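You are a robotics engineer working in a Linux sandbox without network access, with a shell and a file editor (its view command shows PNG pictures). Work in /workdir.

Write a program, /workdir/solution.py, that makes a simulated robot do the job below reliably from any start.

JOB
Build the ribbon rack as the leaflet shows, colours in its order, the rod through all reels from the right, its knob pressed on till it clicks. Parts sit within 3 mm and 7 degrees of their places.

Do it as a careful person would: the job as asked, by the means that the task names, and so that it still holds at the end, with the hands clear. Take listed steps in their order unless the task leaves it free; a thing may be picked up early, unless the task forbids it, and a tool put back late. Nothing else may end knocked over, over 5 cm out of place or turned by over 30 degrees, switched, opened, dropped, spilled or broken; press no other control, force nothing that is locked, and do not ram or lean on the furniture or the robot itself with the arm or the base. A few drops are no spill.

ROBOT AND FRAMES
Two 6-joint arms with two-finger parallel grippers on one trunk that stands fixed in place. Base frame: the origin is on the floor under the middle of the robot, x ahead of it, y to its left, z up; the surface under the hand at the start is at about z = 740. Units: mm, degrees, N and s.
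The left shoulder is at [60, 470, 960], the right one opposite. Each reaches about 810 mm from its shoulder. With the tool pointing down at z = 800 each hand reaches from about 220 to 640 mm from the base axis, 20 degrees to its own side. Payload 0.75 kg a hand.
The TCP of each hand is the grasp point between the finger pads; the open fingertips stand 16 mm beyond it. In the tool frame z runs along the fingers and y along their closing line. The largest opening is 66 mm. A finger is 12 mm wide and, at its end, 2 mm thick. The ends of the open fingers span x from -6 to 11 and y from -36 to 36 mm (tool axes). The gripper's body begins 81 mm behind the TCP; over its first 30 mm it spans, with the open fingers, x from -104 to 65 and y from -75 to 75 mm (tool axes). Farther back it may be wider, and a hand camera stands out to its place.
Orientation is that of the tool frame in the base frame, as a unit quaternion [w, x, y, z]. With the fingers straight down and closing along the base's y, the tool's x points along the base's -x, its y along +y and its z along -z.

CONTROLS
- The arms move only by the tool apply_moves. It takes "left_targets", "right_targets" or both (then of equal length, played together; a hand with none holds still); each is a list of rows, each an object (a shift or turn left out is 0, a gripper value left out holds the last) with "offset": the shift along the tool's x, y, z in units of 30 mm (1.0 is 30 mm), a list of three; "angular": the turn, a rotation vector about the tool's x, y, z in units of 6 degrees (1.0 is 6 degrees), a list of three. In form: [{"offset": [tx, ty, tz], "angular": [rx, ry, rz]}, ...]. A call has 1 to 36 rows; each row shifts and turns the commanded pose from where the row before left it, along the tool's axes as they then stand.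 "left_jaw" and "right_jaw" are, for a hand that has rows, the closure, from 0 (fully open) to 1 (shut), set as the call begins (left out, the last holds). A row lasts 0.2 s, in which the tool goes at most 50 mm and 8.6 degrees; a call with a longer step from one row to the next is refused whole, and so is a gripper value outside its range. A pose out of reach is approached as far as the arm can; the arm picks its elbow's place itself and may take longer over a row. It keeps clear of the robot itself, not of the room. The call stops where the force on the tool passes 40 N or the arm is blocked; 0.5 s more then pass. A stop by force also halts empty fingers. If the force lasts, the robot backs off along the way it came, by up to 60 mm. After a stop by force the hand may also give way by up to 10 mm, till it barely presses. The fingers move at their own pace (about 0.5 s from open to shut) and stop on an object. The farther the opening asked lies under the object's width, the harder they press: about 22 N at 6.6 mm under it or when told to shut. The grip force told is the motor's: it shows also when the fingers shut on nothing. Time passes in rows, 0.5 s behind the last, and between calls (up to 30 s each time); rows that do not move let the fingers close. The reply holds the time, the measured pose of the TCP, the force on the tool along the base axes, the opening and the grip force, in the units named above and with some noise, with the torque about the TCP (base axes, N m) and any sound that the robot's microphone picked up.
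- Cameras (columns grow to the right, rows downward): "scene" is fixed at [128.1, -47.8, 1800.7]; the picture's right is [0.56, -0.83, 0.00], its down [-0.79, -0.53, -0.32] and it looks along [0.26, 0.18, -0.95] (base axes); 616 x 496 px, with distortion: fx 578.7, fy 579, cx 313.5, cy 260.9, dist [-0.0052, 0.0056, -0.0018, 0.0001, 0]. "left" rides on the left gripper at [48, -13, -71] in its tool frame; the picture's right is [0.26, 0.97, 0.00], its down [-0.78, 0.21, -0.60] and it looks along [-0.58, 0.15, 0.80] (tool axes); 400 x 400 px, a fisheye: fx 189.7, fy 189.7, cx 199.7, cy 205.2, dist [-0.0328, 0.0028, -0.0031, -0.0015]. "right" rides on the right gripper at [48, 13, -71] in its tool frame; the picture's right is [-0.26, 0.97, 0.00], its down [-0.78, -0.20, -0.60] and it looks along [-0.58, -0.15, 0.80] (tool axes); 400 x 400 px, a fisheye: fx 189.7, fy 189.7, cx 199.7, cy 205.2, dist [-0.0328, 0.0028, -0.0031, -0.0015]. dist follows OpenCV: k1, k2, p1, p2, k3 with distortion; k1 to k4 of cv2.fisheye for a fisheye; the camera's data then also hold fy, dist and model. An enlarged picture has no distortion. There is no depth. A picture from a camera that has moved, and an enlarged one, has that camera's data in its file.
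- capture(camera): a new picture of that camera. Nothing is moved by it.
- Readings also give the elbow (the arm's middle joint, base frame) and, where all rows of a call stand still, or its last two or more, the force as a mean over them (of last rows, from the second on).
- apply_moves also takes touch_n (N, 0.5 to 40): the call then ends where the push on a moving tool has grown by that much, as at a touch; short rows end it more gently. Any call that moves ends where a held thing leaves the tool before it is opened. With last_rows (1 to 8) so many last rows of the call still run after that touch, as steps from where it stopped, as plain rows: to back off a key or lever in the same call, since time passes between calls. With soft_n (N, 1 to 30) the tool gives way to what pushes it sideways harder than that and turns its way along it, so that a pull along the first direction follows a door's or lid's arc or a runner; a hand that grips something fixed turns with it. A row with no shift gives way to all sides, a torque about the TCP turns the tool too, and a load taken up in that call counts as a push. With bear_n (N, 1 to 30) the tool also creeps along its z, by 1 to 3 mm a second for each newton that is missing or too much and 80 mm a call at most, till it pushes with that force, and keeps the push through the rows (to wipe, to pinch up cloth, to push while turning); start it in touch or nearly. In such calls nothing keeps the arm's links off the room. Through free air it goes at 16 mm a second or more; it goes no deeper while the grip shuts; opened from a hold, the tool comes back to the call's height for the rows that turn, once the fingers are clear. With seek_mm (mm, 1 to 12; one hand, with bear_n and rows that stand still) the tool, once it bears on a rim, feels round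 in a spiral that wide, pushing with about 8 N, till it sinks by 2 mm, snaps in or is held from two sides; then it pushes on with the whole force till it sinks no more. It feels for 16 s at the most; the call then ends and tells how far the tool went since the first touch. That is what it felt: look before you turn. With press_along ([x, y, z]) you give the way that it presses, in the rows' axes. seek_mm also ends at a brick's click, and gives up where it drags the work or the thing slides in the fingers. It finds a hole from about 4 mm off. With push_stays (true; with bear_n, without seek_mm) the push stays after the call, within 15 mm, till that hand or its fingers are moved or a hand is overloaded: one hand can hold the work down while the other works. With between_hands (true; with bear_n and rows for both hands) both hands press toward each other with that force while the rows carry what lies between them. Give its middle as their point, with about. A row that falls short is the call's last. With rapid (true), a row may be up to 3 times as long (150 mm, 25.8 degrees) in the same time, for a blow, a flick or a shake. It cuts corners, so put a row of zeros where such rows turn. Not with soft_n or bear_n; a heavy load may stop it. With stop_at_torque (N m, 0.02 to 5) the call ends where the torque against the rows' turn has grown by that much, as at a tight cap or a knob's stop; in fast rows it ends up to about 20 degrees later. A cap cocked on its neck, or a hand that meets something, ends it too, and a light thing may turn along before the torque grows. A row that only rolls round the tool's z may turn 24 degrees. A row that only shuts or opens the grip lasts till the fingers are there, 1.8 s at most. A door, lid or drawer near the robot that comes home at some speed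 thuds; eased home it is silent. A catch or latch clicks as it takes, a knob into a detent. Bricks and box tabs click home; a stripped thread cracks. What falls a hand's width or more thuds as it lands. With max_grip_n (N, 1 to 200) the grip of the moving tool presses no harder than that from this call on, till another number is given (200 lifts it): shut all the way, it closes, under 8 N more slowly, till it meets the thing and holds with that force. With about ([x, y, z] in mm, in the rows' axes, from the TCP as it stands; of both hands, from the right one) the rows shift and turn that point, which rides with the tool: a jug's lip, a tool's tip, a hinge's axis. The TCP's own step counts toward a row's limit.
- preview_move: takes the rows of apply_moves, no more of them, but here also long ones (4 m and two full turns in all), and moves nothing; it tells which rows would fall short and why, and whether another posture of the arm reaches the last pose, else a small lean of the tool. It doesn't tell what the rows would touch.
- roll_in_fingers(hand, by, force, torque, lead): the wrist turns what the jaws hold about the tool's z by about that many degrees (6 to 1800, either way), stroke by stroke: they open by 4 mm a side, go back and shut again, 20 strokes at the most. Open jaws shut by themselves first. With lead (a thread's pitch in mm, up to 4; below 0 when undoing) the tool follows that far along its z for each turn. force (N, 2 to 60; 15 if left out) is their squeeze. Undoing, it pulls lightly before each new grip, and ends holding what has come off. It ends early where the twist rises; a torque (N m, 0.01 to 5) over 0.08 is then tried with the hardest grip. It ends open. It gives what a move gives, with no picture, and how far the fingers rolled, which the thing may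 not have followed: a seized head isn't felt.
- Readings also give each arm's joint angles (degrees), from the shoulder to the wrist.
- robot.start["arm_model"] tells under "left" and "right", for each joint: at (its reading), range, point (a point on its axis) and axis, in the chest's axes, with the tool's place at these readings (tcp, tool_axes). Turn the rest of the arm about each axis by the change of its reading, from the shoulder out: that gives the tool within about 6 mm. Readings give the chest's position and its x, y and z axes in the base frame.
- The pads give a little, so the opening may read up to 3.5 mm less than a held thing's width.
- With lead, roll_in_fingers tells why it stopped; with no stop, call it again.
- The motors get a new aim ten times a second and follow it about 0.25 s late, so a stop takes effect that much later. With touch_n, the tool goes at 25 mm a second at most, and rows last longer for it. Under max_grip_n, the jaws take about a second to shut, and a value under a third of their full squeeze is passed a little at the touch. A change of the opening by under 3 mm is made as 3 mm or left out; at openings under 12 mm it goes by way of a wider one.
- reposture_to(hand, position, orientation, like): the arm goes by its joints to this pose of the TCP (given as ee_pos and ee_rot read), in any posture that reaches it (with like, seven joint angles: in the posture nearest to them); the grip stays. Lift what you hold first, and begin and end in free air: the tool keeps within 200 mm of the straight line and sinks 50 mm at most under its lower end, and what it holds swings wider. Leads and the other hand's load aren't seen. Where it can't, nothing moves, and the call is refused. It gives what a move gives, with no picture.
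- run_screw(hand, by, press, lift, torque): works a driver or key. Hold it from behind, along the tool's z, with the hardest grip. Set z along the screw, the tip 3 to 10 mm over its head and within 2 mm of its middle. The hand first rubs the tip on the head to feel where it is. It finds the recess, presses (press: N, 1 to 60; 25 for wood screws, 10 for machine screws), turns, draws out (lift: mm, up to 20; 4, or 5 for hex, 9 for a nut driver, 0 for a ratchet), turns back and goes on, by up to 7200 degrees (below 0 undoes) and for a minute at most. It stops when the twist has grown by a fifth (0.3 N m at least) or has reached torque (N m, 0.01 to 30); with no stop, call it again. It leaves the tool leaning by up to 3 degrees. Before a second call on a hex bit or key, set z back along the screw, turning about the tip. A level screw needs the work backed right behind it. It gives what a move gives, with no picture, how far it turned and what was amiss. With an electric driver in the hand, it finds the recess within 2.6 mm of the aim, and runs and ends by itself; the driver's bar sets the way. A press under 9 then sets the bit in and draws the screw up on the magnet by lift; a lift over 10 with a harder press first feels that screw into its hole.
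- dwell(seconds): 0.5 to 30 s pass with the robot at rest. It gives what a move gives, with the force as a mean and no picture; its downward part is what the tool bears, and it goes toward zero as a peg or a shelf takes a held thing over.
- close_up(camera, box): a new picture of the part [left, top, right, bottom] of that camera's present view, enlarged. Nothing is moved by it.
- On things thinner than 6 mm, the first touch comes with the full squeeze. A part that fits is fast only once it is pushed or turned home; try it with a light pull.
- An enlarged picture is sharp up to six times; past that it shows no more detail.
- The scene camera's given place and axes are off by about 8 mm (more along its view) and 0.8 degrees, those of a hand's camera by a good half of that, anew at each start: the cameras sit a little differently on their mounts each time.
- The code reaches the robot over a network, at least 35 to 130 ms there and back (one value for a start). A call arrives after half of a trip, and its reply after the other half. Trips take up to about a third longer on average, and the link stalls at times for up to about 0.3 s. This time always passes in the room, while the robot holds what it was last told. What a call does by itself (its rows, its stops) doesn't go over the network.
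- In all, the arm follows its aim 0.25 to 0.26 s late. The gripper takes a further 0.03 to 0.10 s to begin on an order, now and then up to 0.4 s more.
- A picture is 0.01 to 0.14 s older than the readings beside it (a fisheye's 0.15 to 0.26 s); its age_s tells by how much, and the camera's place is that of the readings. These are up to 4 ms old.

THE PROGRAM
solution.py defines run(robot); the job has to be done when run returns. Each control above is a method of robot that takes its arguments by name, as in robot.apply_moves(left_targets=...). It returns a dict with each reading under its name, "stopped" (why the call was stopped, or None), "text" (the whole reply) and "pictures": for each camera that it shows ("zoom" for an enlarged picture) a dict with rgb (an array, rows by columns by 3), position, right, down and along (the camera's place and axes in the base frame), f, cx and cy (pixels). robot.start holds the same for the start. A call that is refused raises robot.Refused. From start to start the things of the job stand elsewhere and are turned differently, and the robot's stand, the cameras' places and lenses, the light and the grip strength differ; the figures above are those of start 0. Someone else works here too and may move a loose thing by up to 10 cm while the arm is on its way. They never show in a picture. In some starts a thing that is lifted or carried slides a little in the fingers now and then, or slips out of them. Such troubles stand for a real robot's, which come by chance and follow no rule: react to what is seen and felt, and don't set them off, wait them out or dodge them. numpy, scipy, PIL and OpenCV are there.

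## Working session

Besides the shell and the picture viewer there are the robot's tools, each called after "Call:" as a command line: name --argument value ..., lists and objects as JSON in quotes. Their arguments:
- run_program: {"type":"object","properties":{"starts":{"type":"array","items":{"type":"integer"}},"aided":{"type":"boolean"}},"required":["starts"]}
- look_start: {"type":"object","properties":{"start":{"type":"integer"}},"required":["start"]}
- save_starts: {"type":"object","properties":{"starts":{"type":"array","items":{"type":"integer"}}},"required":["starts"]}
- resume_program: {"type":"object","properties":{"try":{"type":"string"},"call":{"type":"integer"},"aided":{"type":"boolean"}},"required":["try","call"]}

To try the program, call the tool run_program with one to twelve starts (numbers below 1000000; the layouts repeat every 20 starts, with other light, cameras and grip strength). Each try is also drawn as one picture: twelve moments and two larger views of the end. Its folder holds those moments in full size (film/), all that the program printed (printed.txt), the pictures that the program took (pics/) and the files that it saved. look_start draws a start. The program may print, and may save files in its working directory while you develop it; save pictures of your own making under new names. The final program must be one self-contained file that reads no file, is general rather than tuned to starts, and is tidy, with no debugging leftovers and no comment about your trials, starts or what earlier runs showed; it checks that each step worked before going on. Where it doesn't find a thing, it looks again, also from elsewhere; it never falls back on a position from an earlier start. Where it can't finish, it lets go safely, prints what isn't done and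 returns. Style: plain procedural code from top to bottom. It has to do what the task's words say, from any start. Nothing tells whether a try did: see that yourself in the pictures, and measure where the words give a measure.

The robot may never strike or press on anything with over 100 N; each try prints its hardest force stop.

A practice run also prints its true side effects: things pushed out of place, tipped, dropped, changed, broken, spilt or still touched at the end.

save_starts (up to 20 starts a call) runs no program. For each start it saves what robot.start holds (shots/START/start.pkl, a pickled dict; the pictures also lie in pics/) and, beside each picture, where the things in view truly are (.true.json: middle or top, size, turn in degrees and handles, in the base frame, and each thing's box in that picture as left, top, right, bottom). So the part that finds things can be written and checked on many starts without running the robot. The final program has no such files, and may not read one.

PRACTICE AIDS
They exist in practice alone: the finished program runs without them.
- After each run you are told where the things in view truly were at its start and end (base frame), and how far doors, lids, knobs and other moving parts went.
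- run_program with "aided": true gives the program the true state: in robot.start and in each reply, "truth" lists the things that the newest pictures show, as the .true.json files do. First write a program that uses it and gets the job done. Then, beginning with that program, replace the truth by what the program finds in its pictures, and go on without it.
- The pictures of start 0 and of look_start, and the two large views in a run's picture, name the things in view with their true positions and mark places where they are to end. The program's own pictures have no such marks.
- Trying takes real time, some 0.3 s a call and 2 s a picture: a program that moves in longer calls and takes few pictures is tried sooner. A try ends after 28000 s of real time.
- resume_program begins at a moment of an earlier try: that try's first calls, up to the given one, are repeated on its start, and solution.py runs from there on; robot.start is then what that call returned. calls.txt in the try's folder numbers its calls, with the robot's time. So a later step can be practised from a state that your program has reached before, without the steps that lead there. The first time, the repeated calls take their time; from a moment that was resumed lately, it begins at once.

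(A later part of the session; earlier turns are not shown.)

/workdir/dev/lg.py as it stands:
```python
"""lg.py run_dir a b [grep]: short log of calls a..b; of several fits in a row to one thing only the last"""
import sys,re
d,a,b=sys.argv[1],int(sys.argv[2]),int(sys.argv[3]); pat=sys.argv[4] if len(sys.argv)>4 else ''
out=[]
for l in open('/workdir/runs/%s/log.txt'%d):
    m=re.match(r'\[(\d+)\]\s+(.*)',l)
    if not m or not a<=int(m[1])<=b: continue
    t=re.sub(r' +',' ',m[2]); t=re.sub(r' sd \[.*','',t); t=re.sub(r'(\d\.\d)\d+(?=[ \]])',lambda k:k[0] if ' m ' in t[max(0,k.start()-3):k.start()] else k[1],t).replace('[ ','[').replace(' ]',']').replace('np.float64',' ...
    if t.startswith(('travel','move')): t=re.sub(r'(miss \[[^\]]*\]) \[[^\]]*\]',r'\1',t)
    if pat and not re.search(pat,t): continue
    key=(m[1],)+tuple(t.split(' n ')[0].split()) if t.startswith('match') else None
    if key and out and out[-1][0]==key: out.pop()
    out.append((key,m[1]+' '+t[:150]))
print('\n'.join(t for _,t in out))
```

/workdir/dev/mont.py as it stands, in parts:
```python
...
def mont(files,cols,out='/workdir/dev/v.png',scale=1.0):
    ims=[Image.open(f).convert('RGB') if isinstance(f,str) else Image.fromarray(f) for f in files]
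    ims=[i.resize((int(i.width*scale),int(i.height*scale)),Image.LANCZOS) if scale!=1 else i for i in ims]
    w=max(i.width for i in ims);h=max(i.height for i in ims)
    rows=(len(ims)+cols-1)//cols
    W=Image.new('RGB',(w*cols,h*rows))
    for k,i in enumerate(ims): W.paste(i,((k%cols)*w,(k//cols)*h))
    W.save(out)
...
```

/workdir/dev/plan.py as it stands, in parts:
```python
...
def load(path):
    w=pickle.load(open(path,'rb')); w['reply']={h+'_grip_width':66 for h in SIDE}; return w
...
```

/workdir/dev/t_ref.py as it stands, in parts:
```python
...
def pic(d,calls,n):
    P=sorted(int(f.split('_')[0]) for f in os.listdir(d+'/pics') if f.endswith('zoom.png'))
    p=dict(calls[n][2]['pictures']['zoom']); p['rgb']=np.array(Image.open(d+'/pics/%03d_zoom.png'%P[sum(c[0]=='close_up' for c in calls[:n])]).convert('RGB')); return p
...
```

Call:
run_program --starts '[100,101,102,103,104,105,106,107,108,109,110,111]'

```text
start 100: the program ran to its end; ended at 747 s after 421 calls; force stops 0; side effects: none; picture: runs/030_start100/film.png
truly, at the start (base frame, mm): ribbon rack base middle [445.0, 25.0, 752.0], turned 164.0 degrees; rack end middle [430.0, 492.0, 784.0], turned -81.0 degrees; rack divider middle [437.0, 453.0, 783.0], turned -81.0 degrees; rack divider middle [443.0, 413.0, 783.0], turned -81.0 degrees; rack divider middle [449.0, 374.0, 783.0], turned -81.0 degrees; rack divider middle [455.0, 334.0, 783.0], turned -81.0 degrees; rack end middle [461.0, 294.0, 784.0], turned -81.0 degrees; red satin reel middle [293.0, 263.0, 778.0], turned 82.0 degrees; yellow satin reel middle [314.0, 424.0, 778.0], turned 82.0 degrees; green satin reel middle [285.0, 210.0, 778.0], turned 82.0 degrees; blue satin reel middle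 [307.0, 370.0, 778.0], turned 82.0 degrees; purple satin reel middle [300.0, 317.0, 778.0], turned 82.0 degrees; reel rod middle [370.0, -266.0, 760.0], turned 29.0 degrees; guide bar middle [454.0, -126.0, 746.0], turned 173.0 degrees; rod knob middle [291.0, 123.0, 750.0], turned 3.0 degrees; reel cradle middle [300.0, 317.0, 747.0], turned -98.0 degrees
truly, at the end (base frame, mm): ribbon rack base middle [428.0, 52.0, 752.0], turned -101.0 degrees; rack end middle [444.0, 130.0, 786.0], turned -101.0 degrees; rack divider middle [429.0, 4.0, 785.0], turned -101.0 degrees; rack divider middle [435.0, 34.0, 785.0], turned -101.0 degrees; rack divider middle [441.0, 65.0, 785.0], turned -101.0 degrees; rack divider middle [448.0, 95.0, 785.0], turned -101.0 degrees; rack end middle [413.0, -26.0, 786.0], turned -101.0 degrees; red satin reel middle [451.0, 110.0, 789.0], turned 170.0 degrees; yellow satin reel middle [446.0, 81.0, 789.0], turned 171.0 degrees; green satin reel middle [439.0, 51.0, 789.0], turned 170.0 degrees; blue satin reel middle [433.0, 21.0, 789.0], turned 169.0 degrees; purple satin reel middle [427.0, -10.0, 789.0], turned 169.0 degrees; guide bar middle [397.0, 58.0, 818.0], turned -101.0 degrees; rod knob middle [458.0, 143.0, 792.0], turned 169.0 degrees; reel cradle middle [299.0, 317.0, 747.0], turned -98.0 degrees; rod rest middle [351.0, -292.0, 751.0], turned -60.0 degrees
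[421] The rack is built.
calls 421 cpu 140 rss 372

start 101: the program ran to its end; ended at 749 s after 401 calls; force stops 0; side effects: none; picture: runs/030_start101/film.png
truly, at the start (base frame, mm): ribbon rack base middle [331.0, -23.0, 752.0], turned 168.0 degrees; rack end middle [518.0, 297.0, 784.0], turned -109.0 degrees; rack divider middle [505.0, 259.0, 783.0], turned -109.0 degrees; rack divider middle [491.0, 221.0, 783.0], turned -109.0 degrees; rack divider middle [478.0, 184.0, 783.0], turned -109.0 degrees; rack divider middle [465.0, 146.0, 783.0], turned -109.0 degrees; rack end middle [452.0, 108.0, 784.0], turned -109.0 degrees; red satin reel middle [297.0, 277.0, 778.0], turned 100.0 degrees; yellow satin reel middle [269.0, 437.0, 778.0], turned 100.0 degrees; green satin reel middle [307.0, 224.0, 778.0], turned 100.0 degrees; blue satin reel middle [279.0, 384.0, 778.0], turned 100.0 degrees; purple satin reel middle [288.0, 331.0, 778.0], turned 100.0 degrees; reel rod middle [371.0, -322.0, 760.0], turned -20.0 degrees; guide bar middle [332.0, -263.0, 762.0], turned -109.0 degrees; rod knob middle [306.0, 129.0, 750.0], turned -157.0 degrees; slotted stand middle [485.0, 202.0, 750.0], turned -109.0 degrees
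truly, at the end (base frame, mm): ribbon rack base middle [333.0, -24.0, 752.0], turned -101.0 degrees; rack end middle [349.0, 54.0, 786.0], turned -101.0 degrees; rack divider middle [334.0, -71.0, 785.0], turned -101.0 degrees; rack divider middle [340.0, -41.0, 785.0], turned -101.0 degrees; rack divider middle [346.0, -11.0, 785.0], turned -101.0 degrees; rack divider middle [352.0, 19.0, 785.0], turned -101.0 degrees; rack end middle [318.0, -101.0, 786.0], turned -101.0 degrees; red satin reel middle [354.0, 34.0, 789.0], turned 169.0 degrees; yellow satin reel middle [348.0, 4.0, 789.0], turned 169.0 degrees; green satin reel middle [342.0, -27.0, 789.0], turned 169.0 degrees; blue satin reel middle [336.0, -56.0, 789.0], turned 169.0 degrees; purple satin reel middle [331.0, -85.0, 789.0], turned 169.0 degrees; reel rod middle [342.0, -29.0, 792.0], turned -5.0 degrees; guide bar middle [302.0, -17.0, 818.0], turned -101.0 degrees; rod knob middle [361.0, 67.0, 792.0], turned -11.0 degrees; reel cradle middle [287.0, 330.0, 747.0], turned -80.0 degrees
[401] The rack is built.
calls 401 cpu 125 rss 372

start 102: the program ran to its end; ended at 662 s after 389 calls; force stops 0; side effects: none; picture: runs/030_start102/film.png
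truly, at the start (base frame, mm): ribbon rack base middle [387.0, -14.0, 752.0], turned 71.0 degrees; rack end middle [444.0, 373.0, 784.0], turned -91.0 degrees; rack divider middle [443.0, 333.0, 783.0], turned -91.0 degrees; rack divider middle [442.0, 293.0, 783.0], turned -91.0 degrees; rack divider middle [441.0, 253.0, 783.0], turned -91.0 degrees; rack divider middle [440.0, 213.0, 783.0], turned -91.0 degrees; rack end middle [439.0, 173.0, 784.0], turned -91.0 degrees; red satin reel middle [259.0, 262.0, 778.0], turned 89.0 degrees; yellow satin reel middle [263.0, 424.0, 778.0], turned 88.0 degrees; green satin reel middle [258.0, 208.0, 778.0], turned 89.0 degrees; blue satin reel middle [262.0, 370.0, 778.0], turned 88.0 degrees; purple satin reel middle [260.0, 316.0, 778.0], turned 89.0 degrees; reel rod middle [280.0, -262.0, 760.0], turned 25.0 degrees; guide bar middle [437.0, -217.0, 746.0], turned 155.0 degrees; rod knob middle [355.0, 243.0, 750.0], turned -52.0 degrees; slotted stand middle [442.0, 273.0, 750.0], turned -91.0 degrees
truly, at the end (base frame, mm): ribbon rack base middle [386.0, -7.0, 752.0], turned -101.0 degrees; rack end middle [401.0, 71.0, 786.0], turned -101.0 degrees; rack divider middle [387.0, -54.0, 785.0], turned -101.0 degrees; rack divider middle [393.0, -24.0, 785.0], turned -101.0 degrees; rack divider middle [398.0, 6.0, 785.0], turned -101.0 degrees; rack divider middle [404.0, 37.0, 785.0], turned -101.0 degrees; rack end middle [370.0, -85.0, 786.0], turned -101.0 degrees; red satin reel middle [407.0, 51.0, 789.0], turned -11.0 degrees; yellow satin reel middle [401.0, 23.0, 789.0], turned 169.0 degrees; green satin reel middle [395.0, -7.0, 789.0], turned -11.0 degrees; blue satin reel middle [389.0, -37.0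, 789.0], turned 169.0 degrees; purple satin reel middle [383.0, -68.0, 789.0], turned -10.0 degrees; reel rod middle [395.0, -10.0, 792.0], turned -42.0 degrees; guide bar middle [354.0, -1.0, 818.0], turned -101.0 degrees; rod knob middle [414.0, 85.0, 792.0], turned -11.0 degrees; reel cradle middle [260.0, 316.0, 747.0], turned -91.0 degrees
[389] The rack is built.
calls 389 cpu 134 rss 371

start 103: the program ran to its end; ended at 703 s after 405 calls; force stops 0; side effects: none; picture: runs/030_start103/film.png
truly, at the start (base frame, mm): ribbon rack base middle [501.0, 16.0, 752.0], turned -12.0 degrees; rack end middle [477.0, 382.0, 784.0], turned -73.0 degrees; rack divider middle [489.0, 344.0, 783.0], turned -73.0 degrees; rack divider middle [500.0, 306.0, 783.0], turned -73.0 degrees; rack divider middle [512.0, 267.0, 783.0], turned -73.0 degrees; rack divider middle [523.0, 229.0, 783.0], turned -73.0 degrees; rack end middle [535.0, 191.0, 784.0], turned -73.0 degrees; red satin reel middle [315.0, 304.0, 778.0], turned 89.0 degrees; yellow satin reel middle [318.0, 466.0, 778.0], turned 89.0 degrees; green satin reel middle [315.0, 250.0, 778.0], turned 89.0 degrees; blue satin reel middle [317.0, 412.0, 778.0], turned 89.0 degrees; purple satin reel middle [316.0, 358.0, 778.0], turned 89.0 degrees; reel rod middle [328.0, -239.0, 760.0], turned -7.0 degrees; guide bar middle [443.0, -246.0, 746.0], turned -74.0 degrees; rod knob middle [259.0, 106.0, 750.0], turned 84.0 degrees; reel cradle middle [316.0, 358.0, 747.0], turned -91.0 degrees
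truly, at the end (base frame, mm): ribbon rack base middle [445.0, 33.0, 752.0], turned -99.0 degrees; rack end middle [457.0, 112.0, 786.0], turned -99.0 degrees; rack divider middle [449.0, -13.0, 785.0], turned -99.0 degrees; rack divider middle [453.0, 16.0, 785.0], turned -99.0 degrees; rack divider middle [458.0, 47.0, 785.0], turned -99.0 degrees; rack divider middle [462.0, 78.0, 785.0], turned -99.0 degrees; rack end middle [434.0, -45.0, 786.0], turned -99.0 degrees; red satin reel middle [465.0, 92.0, 789.0], turned 172.0 degrees; yellow satin reel middle [460.0, 62.0, 789.0], turned -9.0 degrees; green satin reel middle [456.0, 32.0, 789.0], turned -9.0 degrees; blue satin reel middle [451.0, 1.0, 789.0], turned -9.0 degrees; purple satin reel middle [447.0, -28.0, 789.0], turned -9.0 degrees; reel rod middle [455.0, 29.0, 792.0], turned 39.0 degrees; guide bar middle [414.0, 38.0, 818.0], turned 81.0 degrees; rod knob middle [470.0, 125.0, 792.0], turned -9.0 degrees; reel cradle middle [315.0, 358.0, 747.0], turned -91.0 degrees
[405] The rack is built.
calls 405 cpu 130 rss 376

start 104: the program ran to its end; ended at 743 s after 424 calls; force stops 0; side effects: none; picture: runs/030_start104/film.png
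truly, at the start (base frame, mm): ribbon rack base middle [498.0, -14.0, 752.0], turned -107.0 degrees; rack end middle [591.0, 424.0, 784.0], turned -109.0 degrees; rack divider middle [578.0, 386.0, 783.0], turned -109.0 degrees; rack divider middle [565.0, 348.0, 783.0], turned -109.0 degrees; rack divider middle [552.0, 310.0, 783.0], turned -109.0 degrees; rack divider middle [539.0, 272.0, 783.0], turned -109.0 degrees; rack end middle [526.0, 234.0, 784.0], turned -109.0 degrees; red satin reel middle [338.0, 257.0, 778.0], turned 72.0 degrees; yellow satin reel middle [389.0, 411.0, 778.0], turned 71.0 degrees; green satin reel middle [321.0, 206.0, 778.0], turned 72.0 degrees; blue satin reel middle [372.0, 359.0, 778.0], turned 71.0 degrees; purple satin reel middle [355.0, 308.0, 778.0], turned 71.0 degrees; reel rod middle [387.0, -273.0, 760.0], turned 3.0 degrees; guide bar middle [486.0, -315.0, 746.0], turned 104.0 degrees; rod knob middle [370.0, 9.0, 750.0], turned -137.0 degrees; slotted stand middle [559.0, 329.0, 750.0], turned -109.0 degrees
truly, at the end (base frame, mm): ribbon rack base middle [442.0, 33.0, 752.0], turned -100.0 degrees; rack end middle [457.0, 111.0, 786.0], turned -100.0 degrees; rack divider middle [444.0, -14.0, 785.0], turned -100.0 degrees; rack divider middle [450.0, 16.0, 785.0], turned -100.0 degrees; rack divider middle [455.0, 46.0, 785.0], turned -100.0 degrees; rack divider middle [461.0, 76.0, 785.0], turned -100.0 degrees; rack end middle [429.0, -45.0, 786.0], turned -100.0 degrees; red satin reel middle [464.0, 90.0, 789.0], turned -10.0 degrees; yellow satin reel middle [458.0, 61.0, 789.0], turned -10.0 degrees; green satin reel middle [453.0, 31.0, 789.0], turned -10.0 degrees; blue satin reel middle [448.0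, 1.0, 789.0], turned -10.0 degrees; purple satin reel middle [442.0, -29.0, 789.0], turned -10.0 degrees; reel rod middle [453.0, 29.0, 792.0], turned -5.0 degrees; guide bar middle [411.0, 39.0, 818.0], turned -100.0 degrees; rod knob middle [470.0, 124.0, 792.0], turned -10.0 degrees; reel cradle middle [355.0, 308.0, 747.0], turned -108.0 degrees
[424] The rack is built.
calls 424 cpu 147 rss 370

start 105: the program ran to its end; ended at 816 s after 443 calls; force stops 0; side effects: none; picture: runs/030_start105/film.png
truly, at the start (base frame, mm): ribbon rack base middle [449.0, -22.0, 752.0], turned 100.0 degrees; rack end middle [542.0, 344.0, 784.0], turned -81.0 degrees; rack divider middle [549.0, 305.0, 783.0], turned -81.0 degrees; rack divider middle [555.0, 265.0, 783.0], turned -81.0 degrees; rack divider middle [561.0, 226.0, 783.0], turned -81.0 degrees; rack divider middle [568.0, 187.0, 783.0], turned -81.0 degrees; rack end middle [574.0, 147.0, 784.0], turned -81.0 degrees; red satin reel middle [382.0, 274.0, 778.0], turned 75.0 degrees; yellow satin reel middle [423.0, 431.0, 778.0], turned 75.0 degrees; green satin reel middle [368.0, 222.0, 778.0], turned 76.0 degrees; blue satin reel middle [409.0, 378.0, 778.0], turned 75.0 degrees; purple satin reel middle [396.0, 326.0, 778.0], turned 75.0 degrees; reel rod middle [444.0, -322.0, 760.0], turned -1.0 degrees; guide bar middle [384.0, -335.0, 762.0], turned -90.0 degrees; rod knob middle [303.0, 102.0, 750.0], turned 42.0 degrees; rod rest middle [414.0, -335.0, 751.0], turned -90.0 degrees
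truly, at the end (base frame, mm): ribbon rack base middle [422.0, -5.0, 752.0], turned -105.0 degrees; rack end middle [443.0, 72.0, 786.0], turned -105.0 degrees; rack divider middle [420.0, -51.0, 785.0], turned -105.0 degrees; rack divider middle [428.0, -23.0, 785.0], turned -105.0 degrees; rack divider middle [436.0, 7.0, 785.0], turned -105.0 degrees; rack divider middle [444.0, 37.0, 785.0], turned -105.0 degrees; rack end middle [402.0, -80.0, 786.0], turned -105.0 degrees; red satin reel middle [448.0, 52.0, 789.0], turned 166.0 degrees; yellow satin reel middle [440.0, 23.0, 789.0], turned 166.0 degrees; green satin reel middle [432.0, -7.0, 789.0], turned 166.0 degrees; blue satin reel middle [424.0, -37.0, 789.0], turned -16.0 degrees; purple satin reel middle [417.0, -65.0, 790.0], turned -22.0 degrees; reel rod middle [432.0, -7.0, 792.0], turned 90.0 degrees; guide bar middle [392.0, 3.0, 818.0], turned 75.0 degrees; rod knob middle [457.0, 86.0, 792.0], turned 165.0 degrees; reel cradle middle [396.0, 326.0, 747.0], turned -105.0 degrees
[350] Trouble while pressing the knob on: the knob is not where it was
[443] The rack is built.
calls 443 cpu 161 rss 373

start 106: the program ran to its end; ended at 778 s after 455 calls; force stops 0; side effects: none; picture: runs/030_start106/film.png
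truly, at the start (base frame, mm): ribbon rack base middle [453.0, -69.0, 752.0], turned 70.0 degrees; rack end middle [486.0, 320.0, 784.0], turned -84.0 degrees; rack divider middle [491.0, 280.0, 783.0], turned -84.0 degrees; rack divider middle [495.0, 240.0, 783.0], turned -84.0 degrees; rack divider middle [500.0, 201.0, 783.0], turned -84.0 degrees; rack divider middle [504.0, 161.0, 783.0], turned -84.0 degrees; rack end middle [508.0, 121.0, 784.0], turned -84.0 degrees; red satin reel middle [229.0, 98.0, 778.0], turned 90.0 degrees; yellow satin reel middle [229.0, 260.0, 778.0], turned 90.0 degrees; green satin reel middle [229.0, 44.0, 778.0], turned 90.0 degrees; blue satin reel middle [229.0, 206.0, 778.0], turned 90.0 degrees; purple satin reel middle [229.0, 152.0, 778.0], turned 90.0 degrees; reel rod middle [325.0, -342.0, 760.0], turned -8.0 degrees; guide bar middle [285.0, -191.0, 746.0], turned -103.0 degrees; rod knob middle [299.0, -3.0, 750.0], turned -119.0 degrees; rod rest middle [294.0, -351.0, 751.0], turned -97.0 degrees
truly, at the end (base frame, mm): ribbon rack base middle [367.0, -25.0, 752.0], turned -103.0 degrees; rack end middle [385.0, 52.0, 786.0], turned -103.0 degrees; rack divider middle [367.0, -71.0, 785.0], turned -103.0 degrees; rack divider middle [374.0, -42.0, 785.0], turned -103.0 degrees; rack divider middle [380.0, -12.0, 785.0], turned -103.0 degrees; rack divider middle [387.0, 18.0, 785.0], turned -103.0 degrees; rack end middle [350.0, -102.0, 786.0], turned -103.0 degrees; red satin reel middle [391.0, 31.0, 789.0], turned 167.0 degrees; yellow satin reel middle [385.0, 4.0, 789.0], turned 167.0 degrees; green satin reel middle [378.0, -26.0, 789.0], turned 167.0 degrees; blue satin reel middle [371.0, -56.0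, 789.0], turned 167.0 degrees; purple satin reel middle [364.0, -86.0, 789.0], turned 168.0 degrees; reel rod middle [377.0, -28.0, 792.0], turned 125.0 degrees; guide bar middle [336.0, -18.0, 818.0], turned -103.0 degrees; rod knob middle [399.0, 66.0, 792.0], turned -13.0 degrees; rod rest middle [294.0, -351.0, 751.0], turned -97.0 degrees
[455] The rack is built.
calls 455 cpu 153 rss 374

start 107: the program ran to its end; ended at 738 s after 429 calls; force stops 0; side effects: none; picture: runs/030_start107/film.png
truly, at the start (base frame, mm): ribbon rack base middle [457.0, -72.0, 752.0], turned 11.0 degrees; rack end middle [512.0, 250.0, 784.0], turned -103.0 degrees; rack divider middle [503.0, 211.0, 783.0], turned -103.0 degrees; rack divider middle [494.0, 172.0, 783.0], turned -103.0 degrees; rack divider middle [486.0, 133.0, 783.0], turned -103.0 degrees; rack divider middle [477.0, 94.0, 783.0], turned -103.0 degrees; rack end middle [468.0, 55.0, 784.0], turned -103.0 degrees; red satin reel middle [302.0, 169.0, 778.0], turned 67.0 degrees; yellow satin reel middle [366.0, 318.0, 778.0], turned 67.0 degrees; green satin reel middle [280.0, 120.0, 778.0], turned 67.0 degrees; blue satin reel middle [344.0, 268.0, 778.0], turned 67.0 degrees; purple satin reel middle [323.0, 219.0, 778.0], turned 67.0 degrees; reel rod middle [325.0, -284.0, 760.0], turned -4.0 degrees; guide bar middle [420.0, -332.0, 746.0], turned 79.0 degrees; rod knob middle [267.0, -8.0, 750.0], turned 108.0 degrees; rod rest middle [294.0, -295.0, 751.0], turned -93.0 degrees
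truly, at the end (base frame, mm): ribbon rack base middle [317.0, -44.0, 752.0], turned -98.0 degrees; rack end middle [329.0, 35.0, 786.0], turned -98.0 degrees; rack divider middle [321.0, -91.0, 785.0], turned -98.0 degrees; rack divider middle [325.0, -61.0, 785.0], turned -98.0 degrees; rack divider middle [330.0, -30.0, 785.0], turned -98.0 degrees; rack divider middle [334.0, 0.0, 785.0], turned -98.0 degrees; rack end middle [307.0, -122.0, 786.0], turned -98.0 degrees; red satin reel middle [337.0, 14.0, 789.0], turned 172.0 degrees; yellow satin reel middle [332.0, -15.0, 789.0], turned 173.0 degrees; green satin reel middle [328.0, -44.0, 789.0], turned 173.0 degrees; blue satin reel middle [324.0, -75.0, 789.0], turned 173.0 degrees; purple satin reel middle [319.0, -105.0, 789.0], turned 173.0 degrees; reel rod middle [328.0, -46.0, 792.0], turned 147.0 degrees; guide bar middle [286.0, -39.0, 818.0], turned -98.0 degrees; rod knob middle [342.0, 50.0, 792.0], turned -8.0 degrees; rod rest middle [294.0, -295.0, 751.0], turned -93.0 degrees
[429] The rack is built.
calls 429 cpu 142 rss 373

start 108: the program ran to its end; ended at 680 s after 391 calls; force stops 0; side effects: none; picture: runs/030_start108/film.png
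truly, at the start (base frame, mm): ribbon rack base middle [482.0, -3.0, 752.0], turned -77.0 degrees; rack end middle [455.0, 400.0, 784.0], turned -93.0 degrees; rack divider middle [453.0, 360.0, 783.0], turned -93.0 degrees; rack divider middle [451.0, 320.0, 783.0], turned -93.0 degrees; rack divider middle [448.0, 280.0, 783.0], turned -93.0 degrees; rack divider middle [446.0, 240.0, 783.0], turned -93.0 degrees; rack end middle [444.0, 200.0, 784.0], turned -93.0 degrees; red satin reel middle [301.0, 101.0, 778.0], turned 96.0 degrees; yellow satin reel middle [286.0, 262.0, 778.0], turned 95.0 degrees; green satin reel middle [306.0, 47.0, 778.0], turned 96.0 degrees; blue satin reel middle [291.0, 208.0, 778.0], turned 95.0 degrees; purple satin reel middle [296.0, 155.0, 778.0], turned 95.0 degrees; reel rod middle [395.0, -376.0, 760.0], turned -16.0 degrees; guide bar middle [438.0, -203.0, 746.0], turned 152.0 degrees; rod knob middle [224.0, -87.0, 750.0], turned 75.0 degrees; slotted stand middle [449.0, 300.0, 750.0], turned -93.0 degrees
truly, at the end (base frame, mm): ribbon rack base middle [455.0, 25.0, 752.0], turned -98.0 degrees; rack end middle [466.0, 104.0, 786.0], turned -98.0 degrees; rack divider middle [459.0, -23.0, 785.0], turned -98.0 degrees; rack divider middle [463.0, 8.0, 785.0], turned -98.0 degrees; rack divider middle [468.0, 39.0, 785.0], turned -98.0 degrees; rack divider middle [472.0, 69.0, 785.0], turned -98.0 degrees; rack end middle [445.0, -54.0, 786.0], turned -98.0 degrees; red satin reel middle [473.0, 84.0, 789.0], turned -7.0 degrees; yellow satin reel middle [469.0, 54.0, 789.0], turned -7.0 degrees; green satin reel middle [465.0, 24.0, 789.0], turned -7.0 degrees; blue satin reel middle [462.0, -6.0, 789.0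], turned -7.0 degrees; purple satin reel middle [458.0, -37.0, 789.0], turned -7.0 degrees; reel rod middle [465.0, 22.0, 792.0], turned -8.0 degrees; guide bar middle [424.0, 30.0, 818.0], turned -98.0 degrees; rod knob middle [477.0, 118.0, 792.0], turned -7.0 degrees; rod rest middle [361.0, -381.0, 751.0], turned -106.0 degrees
[391] The rack is built.
calls 391 cpu 130 rss 374

start 109: the program ran to its end; ended at 1242 s after 745 calls; force stops 0; side effects: rack knob is still touched; picture: runs/030_start109/film.png
truly, at the start (base frame, mm): ribbon rack base middle [420.0, -39.0, 752.0], turned 121.0 degrees; rack end middle [585.0, 368.0, 784.0], turned -97.0 degrees; rack divider middle [580.0, 328.0, 783.0], turned -97.0 degrees; rack divider middle [575.0, 289.0, 783.0], turned -97.0 degrees; rack divider middle [570.0, 249.0, 783.0], turned -97.0 degrees; rack divider middle [565.0, 209.0, 783.0], turned -97.0 degrees; rack end middle [560.0, 170.0, 784.0], turned -97.0 degrees; red satin reel middle [330.0, 240.0, 778.0], turned 83.0 degrees; yellow satin reel middle [350.0, 401.0, 778.0], turned 83.0 degrees; green satin reel middle [323.0, 186.0, 778.0], turned 83.0 degrees; blue satin reel middle [343.0, 347.0, 778.0], turned 83.0 degrees; purple satin reel middle [336.0, 294.0, 778.0], turned 83.0 degrees; reel rod middle [444.0, -340.0, 760.0], turned -28.0 degrees; guide bar middle [384.0, -325.0, 762.0], turned -117.0 degrees; rod knob middle [459.0, 107.0, 750.0], turned 82.0 degrees; reel cradle middle [336.0, 294.0, 747.0], turned -97.0 degrees
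truly, at the end (base frame, mm): ribbon rack base middle [384.0, -17.0, 752.0], turned -108.0 degrees; rack end middle [409.0, 59.0, 786.0], turned -108.0 degrees; rack divider middle [380.0, -63.0, 785.0], turned -108.0 degrees; rack divider middle [389.0, -34.0, 785.0], turned -108.0 degrees; rack divider middle [399.0, -5.0, 785.0], turned -108.0 degrees; rack divider middle [408.0, 25.0, 785.0], turned -107.0 degrees; rack end middle [361.0, -91.0, 786.0], turned -108.0 degrees; red satin reel middle [413.0, 39.0, 789.0], turned -18.0 degrees; yellow satin reel middle [404.0, 10.0, 789.0], turned -18.0 degrees; green satin reel middle [395.0, -20.0, 789.0], turned 163.0 degrees; blue satin reel middle [385.0, -50.0, 789.0], turned -18.0 degrees; purple satin reel middle [376.0, -77.0, 789.0], turned -18.0 degrees; reel rod middle [394.0, -21.0, 792.0], turned 82.0 degrees; guide bar middle [384.0, -324.0, 762.0], turned -117.0 degrees; rod knob middle [202.0, 530.0, 1049.0], turned -63.0 degrees; reel cradle middle [335.0, 294.0, 747.0], turned -97.0 degrees
[313] Trouble while pressing the knob on: the knob is not where it was
[382] Trouble while pressing the knob on: the knob does not click home
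[416] Trouble while pressing the knob on: the knob does not click home
[457] Trouble while pressing the knob on: the knob does not click home
[493] Trouble while pressing the knob on: the knob does not click home
[531] Trouble while pressing the knob on: the knob does not click home
[566] Trouble while pressing the knob on: the knob does not click home
[599] Trouble while pressing the knob on: the knob does not click home
[632] Trouble while pressing the knob on: the knob does not click home
[667] Trouble while pressing the knob on: the knob does not click home
[701] Trouble while pressing the knob on: the knob does not click home
[737] Trouble while pressing the knob on: the knob does not click home
[740] Trouble while letting go: there is no place to put the knob down
[745] Not done: pressing the knob on, centring the rod, laying the bar, taking the hands away.
calls 745 cpu 183 rss 369

start 110: the program ran to its end; ended at 775 s after 461 calls; force stops 0; side effects: none; picture: runs/030_start110/film.png
truly, at the start (base frame, mm): ribbon rack base middle [488.0, 31.0, 752.0], turned -134.0 degrees; rack end middle [553.0, 404.0, 784.0], turned -104.0 degrees; rack divider middle [544.0, 365.0, 783.0], turned -104.0 degrees; rack divider middle [534.0, 327.0, 783.0], turned -104.0 degrees; rack divider middle [525.0, 288.0, 783.0], turned -104.0 degrees; rack divider middle [515.0, 249.0, 783.0], turned -104.0 degrees; rack end middle [506.0, 210.0, 784.0], turned -104.0 degrees; red satin reel middle [316.0, 278.0, 778.0], turned 70.0 degrees; yellow satin reel middle [371.0, 431.0, 778.0], turned 70.0 degrees; green satin reel middle [297.0, 228.0, 778.0], turned 70.0 degrees; blue satin reel middle [352.0, 380.0, 778.0], turned 70.0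 degrees; purple satin reel middle [334.0, 329.0, 778.0], turned 70.0 degrees; reel rod middle [366.0, -294.0, 760.0], turned -35.0 degrees; guide bar middle [491.0, -221.0, 746.0], turned -92.0 degrees; rod knob middle [326.0, 23.0, 750.0], turned -117.0 degrees; reel cradle middle [334.0, 329.0, 747.0], turned -110.0 degrees
truly, at the end (base frame, mm): ribbon rack base middle [446.0, 30.0, 752.0], turned -102.0 degrees; rack end middle [462.0, 108.0, 786.0], turned -102.0 degrees; rack divider middle [447.0, -18.0, 785.0], turned -102.0 degrees; rack divider middle [453.0, 13.0, 785.0], turned -102.0 degrees; rack divider middle [459.0, 43.0, 785.0], turned -102.0 degrees; rack divider middle [466.0, 73.0, 785.0], turned -102.0 degrees; rack end middle [429.0, -48.0, 786.0], turned -102.0 degrees; red satin reel middle [468.0, 88.0, 789.0], turned 168.0 degrees; yellow satin reel middle [462.0, 58.0, 789.0], turned 168.0 degrees; green satin reel middle [455.0, 28.0, 789.0], turned 168.0 degrees; blue satin reel middle [449.0, -2.0, 789.0], turned -12.0 degrees; purple satin reel middle [443.0, -32.0, 789.0], turned -12.0 degrees; reel rod middle [455.0, 25.0, 792.0], turned -21.0 degrees; guide bar middle [415.0, 37.0, 818.0], turned 78.0 degrees; rod knob middle [475.0, 120.0, 792.0], turned -12.0 degrees; reel cradle middle [333.0, 329.0, 747.0], turned -110.0 degrees
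[431] Trouble while laying the bar: the bar does not lie in its place
[461] The rack is built.
calls 461 cpu 148 rss 372

start 111: the program ran to its end; ended at 975 s after 503 calls; force stops 0; side effects: none; picture: runs/030_start111/film.png
truly, at the start (base frame, mm): ribbon rack base middle [451.0, -273.0, 752.0], turned -86.0 degrees; rack end middle [480.0, 217.0, 784.0], turned -105.0 degrees; rack divider middle [469.0, 178.0, 783.0], turned -105.0 degrees; rack divider middle [459.0, 139.0, 783.0], turned -105.0 degrees; rack divider middle [449.0, 100.0, 783.0], turned -105.0 degrees; rack divider middle [439.0, 62.0, 783.0], turned -105.0 degrees; rack end middle [429.0, 23.0, 784.0], turned -105.0 degrees; red satin reel middle [252.0, 140.0, 778.0], turned 80.0 degrees; yellow satin reel middle [281.0, 300.0, 778.0], turned 79.0 degrees; green satin reel middle [242.0, 87.0, 778.0], turned 80.0 degrees; blue satin reel middle [271.0, 247.0, 778.0], turned 79.0 degrees; purple satin reel middle [262.0, 193.0, 778.0], turned 80.0 degrees; reel rod middle [276.0, -394.0, 760.0], turned -7.0 degrees; guide bar middle [312.0, -140.0, 746.0], turned -104.0 degrees; rod knob middle [236.0, -95.0, 750.0], turned 141.0 degrees; rod rest middle [245.0, -404.0, 751.0], turned -96.0 degrees
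truly, at the end (base frame, mm): ribbon rack base middle [344.0, -102.0, 752.0], turned -115.0 degrees; rack end middle [378.0, -30.0, 786.0], turned -115.0 degrees; rack divider middle [334.0, -149.0, 785.0], turned -115.0 degrees; rack divider middle [347.0, -121.0, 785.0], turned -115.0 degrees; rack divider middle [360.0, -93.0, 785.0], turned -115.0 degrees; rack divider middle [373.0, -65.0, 785.0], turned -115.0 degrees; rack end middle [311.0, -174.0, 786.0], turned -115.0 degrees; red satin reel middle [379.0, -52.0, 789.0], turned -25.0 degrees; yellow satin reel middle [367.0, -79.0, 789.0], turned -25.0 degrees; green satin reel middle [354.0, -106.0, 789.0], turned -25.0 degrees; blue satin reel middle [342.0, -134.0, 789.0], turned -25.0 degrees; purple satin reel middle [329.0, -162.0, 789.0], turned -25.0 degrees; reel rod middle [354.0, -108.0, 792.0], turned -25.0 degrees; guide bar middle [315.0, -89.0, 818.0], turned -115.0 degrees; rod knob middle [394.0, -19.0, 792.0], turned -25.0 degrees; rod rest middle [245.0, -404.0, 751.0], turned -96.0 degrees
[72] Trouble while setting in the end 1: stopped in row 5 (right hand): the held thing left the tool; the commanded pose is now the mea
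[74] Trouble while setting in the end 1: the end 1 has slipped out of the fingers
[323] Trouble while threading the rod: stopped in row 5 (right hand): the held thing left the tool; the commanded pose is now the measur
[325] Trouble while threading the rod: the rod has slipped out of the fingers
[347] Trouble while threading the rod: stopped in row 7 (right hand): the held thing left the tool; the commanded pose is now the measur
[349] Trouble while threading the rod: the rod has slipped out of the fingers
[451] Trouble while centring the rod: the camera does not show the knob on the rack
[503] The rack is built.
calls 503 cpu 263 rss 400
```

```bash
cd /workdir/dev; ls ../runs/030_start109 | grep -v ov_; cat ../runs/030_start109/printed.txt | head -5; python3 lg.py 030_start109 308 420 | grep -v '^[0-9]* match \(left\|right\|scene\) \(base\|end\|stand\|rest\)' | cut -c1-170 | head -120
```

```text
calls.pkl
calls.txt
film
film.png
log.txt
pics
printed.txt
solution.py
w_0.pkl
w_107.pkl
w_124.pkl
w_142.pkl
w_158.pkl
w_174.pkl
w_196.pkl
w_2.pkl
w_214.pkl
w_233.pkl
w_252.pkl
w_271.pkl
w_30.pkl
w_311.pkl
w_313.pkl
w_327.pkl
w_382.pkl
w_388.pkl
w_416.pkl
w_422.pkl
w_457.pkl
w_463.pkl
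w_493.pkl
w_499.pkl
w_531.pkl
w_537.pkl
w_55.pkl
w_566.pkl
w_572.pkl
w_599.pkl
w_605.pkl
w_632.pkl
w_638.pkl
w_667.pkl
w_673.pkl
w_701.pkl
w_707.pkl
w_88.pkl
[313] Trouble while pressing the knob on: the knob is not where it was
[382] Trouble while pressing the knob on: the knob does not click home
[416] Trouble while pressing the knob on: the knob does not click home
[457] Trouble while pressing the knob on: the knob does not click home
[493] Trouble while pressing the knob on: the knob does not click home
308 match left rod n 23 m 0.63 odd 1.9 chg [0.6 -0.6 -0.6 -0.0 -0.3 0.2]
310 settle right True 2 from [-2.5 0. -0.] [0. 0. 0.] to [-0.4 -0.4 -1.2] [0.0 -0.0 -0.1]
311 match left rod n 24 m 0.64 odd 1.7 chg [-0.2 -0.2 -0.3 -0.0 -0.2 0.0]
311 STEP pressing the knob on
311 SHIFT knob left to [460.1 300.2 752.] up [0. 0. 1.] tool z [-0.4 -0.6 -0.6] 3.7s
311 GRASP left knob ease 22.3 z [-0.1 -0.5 -0.7] y [-0.9 0.2 0.]
312 travel left at [465.9 112.2 803.4] miss [0.3 -1.9 -1.7] room 67 w 43.9 23.6s
313 match left knob n 48 m 0.04 odd 8.5 chg [0.1 -4.3 17.4 3.2 0.0 -0.0]
313 PRINT Trouble while pressing the knob on: the knob is not where it was
313 REGROUP
315 move left at [466. 112.2 851.9] miss [0. -0.1 1.1] F [0.0, -0.1, -2.3] w 54.0
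317 jaw right 42 41.6 0.2
318 move right at [370.7 -111.3 853.5] miss [-0.0 -0.4 1.4] F [-0.6, -0.9, -2.5] w 51.6
318 FIND knob
319 travel left at [213.5 530.4 1059.8] miss [1.5 -0.4 0.2] room 76 w 66.0 5.9s
320 travel right at [216.1 -529. 1057.7] miss [-1.1 -0.9 2.2] room 76 w 65.7 5.5s
321 likely 57 22472 [(0.69, [500.0, 140.0, 750.0], 98), (0.66, [500.0, 140.0, 750.0], -84), (0.66, [500.0, 140.0, 750.0], -104)] 0.7s
321 likely 134 89 [(0.64, [500.0, 140.0, 753.0], -123), (0.64, [500.0, 140.0, 751.0], 115), (0.63, [500.0, 140.0, 752.0], 0)] 0.6s
321 likely 134 89 [(0.05, [430.0, -80.0, 772.0], 0), (0.05, [430.0, -75.0, 772.0], 162), (0.05, [415.0, -80.0, 808.0], 162)] 0.4s
321 likely 134 89 [(0.08, [385.0, -135.0, 767.0], 0), (0.08, [390.0, -140.0, 753.0], -105), (0.08, [385.0, -135.0, 769.0], 115)] 0.3s
321 likely 134 89 [(0.05, [415.0, -80.0, 808.0], 162), (0.05, [420.0, -90.0, 792.0], 159), (0.05, [405.0, -85.0, 827.0], 162)] 0.3s
322 match scene knob n 116 m 0.63 odd 1.1 chg [0.0 1. -0.5 0. -0.0 0.0]
323 match scene knob n 117 m 0.62 odd 1.3 chg [0.0 -0.0 0.0 0.4 0.0 0.0]
324 travel left at [516.3 167.1 881.4] miss [-1.2 0.0 0.3] room 45 w 66.0 5.2s
325 match left knob n 115 m 0.69 odd 1.1 chg [1.2 -0.5 -0.1 -0.1 -0.2 -0.0]
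326 travel left at [474.3 117.4 881.9] miss [0.2 1.3 -0.1] room 56 w 66.0 6.5s
327 match left knob n 91 m 0.64 odd 1.7 chg [0.1 0.3 0.0 0.0 0.6 -0.7]
327 FOUND knob [499.4 139.2 748.9] yaw 35.8 up [1. 0.0 0.0]
327 STEP pressing the knob on
327 SHIFT knob left to [460.1 300.2 752.] up [0. 0. 1.] tool z [-0.4 -0.6 -0.6] 2.6s
327 GRASP left knob ease 17.6 z [0.5 -0.1 -0.8] y [-0.2 -0.9 0.0]
328 travel left at [491.6 142.7 801.6] miss [-0.9 -1.1 -0.8] room 22 w 43.9 8.0s
329 match left knob n 83 m 0.64 odd 4.3 chg [0.0 -1.6 1.1 2.1 0.5 0.3]
330 move left at [490.6 141.3 755.7] miss [-0.0 -0.5 -0.0] F [-1.3, 1.3, 1.9] w 43.9
331 match left knob n 84 m 0.63 odd 3.2 chg [0.4 0.4 0.5 -1.3 -0.4 -0.1]
336 settle left True 5 from [-0.7 0.1 -0.3] [-0.1 -0.2 1.4] to [-0.6 0.2 0.2] [-0.3 -0.3 0.3]
337 jaw left 0 23.0 30.9
338 move left at [489.7 140.5 785.3] miss [0.7 0.3 1.3] F [2.4, -2.8, -2.8] w 23.0
339 travel left at [464.6 307.4 785.4] miss [-0.5 -0.6 0.8] room 55 w 23.0 8.3s
340 match left knob n 75 m 0.65 odd 1.3 chg [-0.1 -0.0 0.8 0. 0.2 0.0]
341 move left at [463. 307.5 767.7] miss [1.0 -0.5 -0.2] F [-2.9, 0.9, 1.1] w 23.0
341 settle left True 0 from [1.0 -0.5 -0.2] [0.1 -0.1 -0.1] to [1.0 -0.5 -0.2] [0.1 -0.1 -0.1]
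342 move left at [463.2 307.2 759.6] miss [0.8 -0.2 -0.5] F [-4.4, 0.3, 4.5] w 23.0
343 jaw left 44 43.9 0.0
344 move left at [463.9 306.9 804.1] miss [0.3 0.6 -0.7] F [3.6, -0.7, -2.7] w 43.9
345 match left knob n 91 m 0.63 odd 6.1 chg [-0.6 2.4 -1.2 0.0 0.6 -0.1]
346 GRASP left knob ease 23.0 z [0.2 0.4 -0.8] y [0.8 -0.5 0.]
347 travel left at [452.9 292.6 805.9] miss [-0.0 0.2 -0.7] room 105 w 43.9 3.6s
348 match left knob n 86 m 0.45 odd 8.0 chg [0.0 -1.0 -2.9 -0.0 0.1 0.0]
349 move left at [453.1 293.4 760.4] miss [0.3 -0.7 -0.4] F [-1.8, 1.2, 1.2] w 43.9
350 match left knob n 80 m 0.44 odd 1.3 chg [-0.5 0.3 0.3 -0.0 -0.0 0.0]
350 settle left True 0 from [-0.9 -0.3 -0.0] [-0.0 -0.0 -0.1] to [-0.9 -0.3 -0.0] [-0.0 -0.0 -0.1]
351 jaw left 0 22.5 30.5
352 move left at [452.9 294.4 788.7] miss [0.9 -0.7 0.5] F [2.8, -1.2, -2.3] w 22.5
353 travel left at [216.3 530.3 1059.3] miss [-1.3 -0.2 0.7] room 76 w 22.5 7.3s
353 GRASP right rod ease 18.1 z [0.1 0.4 -0.9] y [-0.9 0.3 0.]
354 travel right at [367.5 -111.2 850.5] miss [1.4 -0.7 -0.7] room 48 w 41.6 7.2s
355 match right rod n 59 m 0.49 odd 7.6 chg [3.2 0.4 -1.0 -0.0 0.0 0.0]
356 move right at [367.3 -114.7 805.2] miss [0.8 -0.5 -1.3] F [1.2, 0.5, 0.6] w 41.6
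357 match right rod n 58 m 0.48 odd 5.8 chg [-0.9 0.5 -0.7 -0.0 -0.1 0.0]
357 settle right True 0 from [-0.4 -1.0 1.1] [0.0 -0.6 0.1] to [-0.4 -1.0 1.1] [0.0 -0.6 0.1]
358 jaw right 0 22.6 31.4
359 travel left at [439. 107.2 815.5] miss [1.5 1.1 -0.1] room 81 w 22.5 23.3s
360 match left knob n 68 m 0.51 odd 2.2 chg [0.2 0.0 1.1 0. -0.1 0.2]
360 match left rod n 22 m 0.54 odd 7.3 chg [1.3 -0.0 0.3 0. 1.0 -0.1]
360 WORK knob [-32.9 -0.8 14.9 179.8 -0.1 -0.5]
361 move left at [437.3 100. 802.4] miss [0.5 -0.0 -1.0] F [-2.8, 1.8, 0.1] w 22.5
362 match left knob n 69 m 0.50 odd 0.1 chg [-0.0 0.0 0.2 -0. -0.1 -0.1]
362 match left rod n 22 m 0.54 odd 1.0 chg [0.3 -0.0 0.0 0.0 0.0 0.0]
362 WORK knob [-24.8 -0.0 1.2 179.7 -0.0 -0.4]
363 move left at [435.4 92.8 802.] miss [0.4 0.4 -0.5] F [-3.5, 2.0, 0.9] w 22.5
364 match left knob n 68 m 0.54 odd 3.0 chg [0.0 -0.0 -0.8 0.0 -2.2 0.2]
364 match left rod n 22 m 0.59 odd 0.7 chg [0.2 -0.0 -0.0 0.0 -0.0 0.0]
364 WORK knob [-16.8 0.6 1.4 179.8 -0.1 -3.3]
366 settle left True 2 from [-2.1 -0.6 -1.0] [0.1 -2.1 0.0] to [-1.5 -0.1 -0.7] [-0.2 -0.6 0.]
367 move left at [437.3 86.6 799.3] miss [-6.9 -9.0 1.1] F [-3.5, 5.4, 1.8] w 22.5
368 match left knob n 68 m 0.52 odd 0.6 chg [-0. -0.0 0.1 -0.0 0.8 0.2]
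368 WORK knob [-11.5 5.0 -1.0 -179.9 -1.2 -0.6]
369 press 2 True knob [-12.3 -0.9 -4.5] rod [2.6 0.9 -0.8] [4.17, -1.32, -2.0] [-0.09, -1.24, 0.2]
370 press 4 True knob [-12.8 -2.8 -3.8] rod [2.5 0.4 -0.7] [5.63, 0.33, -2.9] [-1.29, -3.48, -0.0]
371 press 6 True knob [-13.1 -3.1 -3.3] rod [2.6 -0.5 -0.6] [4.25, 3.63, -2.9] [-1.95, -5.27, -1.4]
372 press 8 True knob [-13.0 -3.1 -2.9] rod [2.5 -0.3 -0.4] [3.12, 6.03, -3.8] [-3.34, -7.31, -1.4]
373 press 10 True knob [-13.5 -2.5 -1.8] rod [2.3 0.5 -0.3] [2.99, 8.34, -3.0] [-3.76, -9.03, -0.7]
374 press 12 True knob [-13.7 -1.8 -1.2] rod [1.8 1.3 0.1] [4.39, 10.69, -3.6] [-5.09, -12.19, -0.8]
375 press 14 True knob [-13.8 -1.0 -0.5] rod [2.0 1.6 0.1] [5.49, 12.01, -3.6] [-6.68, -14.27, -0.3]
376 press 16 True knob [-14.2 -0.1 -0.0] rod [1.7 1.9 0.4] [6.24, 14.09, -3.9] [-6.39, -15.69, -0.5]
377 press 18 True knob [-14.1 1.5 2.7] rod [1.5 3.0 0.7] [3.96, 18.09, -3.1] [-5.9, -16.79, -1.0]
378 press 20 True knob [-14.2 2.8 3.1] rod [1.5 3.0 0.6] [6.84, 16.32, -2.6] [-6.67, -17.28, -0.8]
379 press 22 True knob [-14.3 3.4 3.1] rod [1.1 2.4 0.5] [8.87, 16.91, -1.9] [-6.38, -18.67, -1.1]
380 press 24 True knob [-14.5 3.3 3.1] rod [0.0 2.1 1.2] [8.42, 17.97, -2.3] [-5.74, -19.22, -0.8]
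381 press 26 False knob [-14.5 2.0 3.1] rod [-0.3 0.9 0.7] [8.16, 15.66, -2.4] [-6.59, -18.99, -1.4]
382 PRINT Trouble while pressing the knob on: the knob does not click home
382 REGROUP
384 move left at [442.1 108.6 803.1] miss [0.5 0.8 0.8] F [3.8, -2.7, -2.2] w 22.5
385 move left at [441.3 109.2 851.7] miss [0.4 -0.4 1.3] F [-0.1, -0.7, -2.0] w 22.5
387 jaw right 42 41.6 0.0
388 move right at [367.9 -113.3 854.5] miss [0.7 0.7 1.5] F [0.7, 0.6, -1.6] w 51.6
388 STEP pressing the knob on
389 travel left at [213.7 530.4 1059.1] miss [1.3 -0.3 0.9] room 76 w 22.5 7.7s
389 GRASP right rod ease 19.3 z [0.1 0.4 -0.9] y [-0.9 0.3 0.]
390 travel right at [367.6 -111.9 849.1] miss [1.1 -0.5 0.5] room 48 w 41.6 2.4s
391 match right rod n 59 m 0.49 odd 5.8 chg [2.3 -0.3 -1.0 0.0 0.0 -0.1]
392 move right at [367.1 -113.7 803.9] miss [0.4 -1.0 -0.0] F [1.5, 0.5, 2.1] w 41.6
393 match right rod n 58 m 0.47 odd 6.0 chg [-0.9 0.4 -0.8 -0.0 -0.1 0.0]
393 settle right True 0 from [-0.5 -0.6 0.3] [-0.1 -0.5 0.1] to [-0.5 -0.6 0.3] [-0.1 -0.5 0.1]
394 jaw right 0 22.6 31.0
395 travel left at [438.2 107.9 816.6] miss [1.9 1.1 -1.0] room 82 w 22.5 20.4s
396 match left knob n 68 m 0.50 odd 1.3 chg [-0.2 0.0 0.6 0.0 0.8 0.0]
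396 match left rod n 26 m 0.56 odd 7.3 chg [1.3 -0.0 0.3 0.0 0.9 -0.1]
396 WORK knob [-33.0 -1.6 16.1 -179.8 -0.2 -0.6]
397 move left at [436.4 98.2 801.7] miss [1.1 1.8 -0.5] F [-2.7, 2.4, 1.0] w 22.5
398 match left knob n 68 m 0.56 odd 2.8 chg [-0.0 -0.0 -0.8 -0.0 -2.2 -0.0]
398 match left rod n 26 m 0.56 odd 0.3 chg [0.2 -0.0 -0.0 0.0 -0.0 0.0]
398 WORK knob [-23.1 -0.1 1.5 179.9 0.1 -3.1]
399 move left at [434.4 92.8 799.4] miss [1.1 0.7 0.6] F [-0.5, 0.5, 1.2] w 22.5
400 match left knob n 68 m 0.58 odd 0.6 chg [-0.0 -0.0 -0.3 -0.0 -0.5 0.]
400 match left rod n 26 m 0.59 odd 0.1 chg [0.1 -0.0 -0.0 -0. -0.1 -0.0]
400 WORK knob [-17.1 -0.3 -0.2 179.9 -0.1 -0.8]
400 settle left True 0 from [-1.8 0.3 0.3] [0.0 -0.5 0.1] to [-1.8 0.3 0.3] [0.0 -0.5 0.1]
401 move left at [436.5 87.1 798.] miss [-6.4 -9.6 1.7] F [-3.5, 6.3, 0.9] w 22.5
```

```bash
cd /workdir/dev; R=../runs/030_start109; grep -n "knob" src/parts.py; grep "FOUND knob" ../runs/030_*/log.txt | cut -c9-120; python3 - <<'EOF'
from t_ref import *
d='/workdir/runs/030_start109'
calls=[c for c in pickle.load(open(d+'/calls.pkl','rb'))['calls'] if not isinstance(c[2],str)]
ims=[]
for n in (323,325,327,331,345,348,350,364):
    im=pic(d,calls,n-1)['rgb']; im=cv2.resize(im,(400,400*im.shape[0]//im.shape[1])); ims.append((255*(im/255.)**.6).astype(np.uint8))
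mont(ims,4,'v.png')
EOF
```

```text
26:        "rod": shift(84.5, ROD_Y, ROD_Z), "knob": shift(-95, ROD_Y, ROD_Z),
98:def knob_shape():
167:          "rod": rod_shape(), "knob": knob_shape(), "bar": bar_shape(), "stand": stand_shape(),
030_start100/log.txt:[26] FOUND knob [295.8 113.9 749.5] yaw 118.8 up [-1.  0. -0.]
030_start101/log.txt:[26] FOUND knob [302.1 138.6 749.4] yaw -151.5 up [-1.  0. -0.]
030_start102/log.txt:[26] FOUND knob [361.6 241.  749.4] yaw -15.4 up [-1.  0.  0.]
030_start103/log.txt:[26] FOUND knob [262.2 105.8 749.4] yaw -20.3 up [-1.  0. -0.]
030_start104/log.txt:[26] FOUND knob [373.5  -5.3 749.5] yaw 109.0 up [-1. -0. -0.]
030_start105/log.txt:[26] FOUND knob [306.8 100.2 749.4] yaw -106.0 up [-1. -0. -0.]
030_start105/log.txt:[364] FOUND knob [308.3  27.1 749.9] yaw -169.3 up [-1.   -0.01  0.01]
030_start106/log.txt:[26] FOUND knob [299.1 -18.3 749.4] yaw 97.7 up [-1.  0.  0.]
030_start107/log.txt:[26] FOUND knob [272.2  -6.8 749.4] yaw -110.1 up [-1. -0. -0.]
030_start108/log.txt:[26] FOUND knob [220.4 -81.6 749.4] yaw 40.7 up [-1. -0.  0.]
030_start109/log.txt:[26] FOUND knob [455.7 105.9 749.9] yaw 17.9 up [ 1.  0. -0.]
030_start109/log.txt:[327] FOUND knob [499.4 139.2 748.9] yaw 35.8 up [1.   0.01 0.01]
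030_start110/log.txt:[26] FOUND knob [328.   19.8 749.4] yaw -173.5 up [-1.  0. -0.]
030_start111/log.txt:[26] FOUND knob [ 228.9 -105.1  749.4] yaw -121.6 up [-1.  0.  0.]
```

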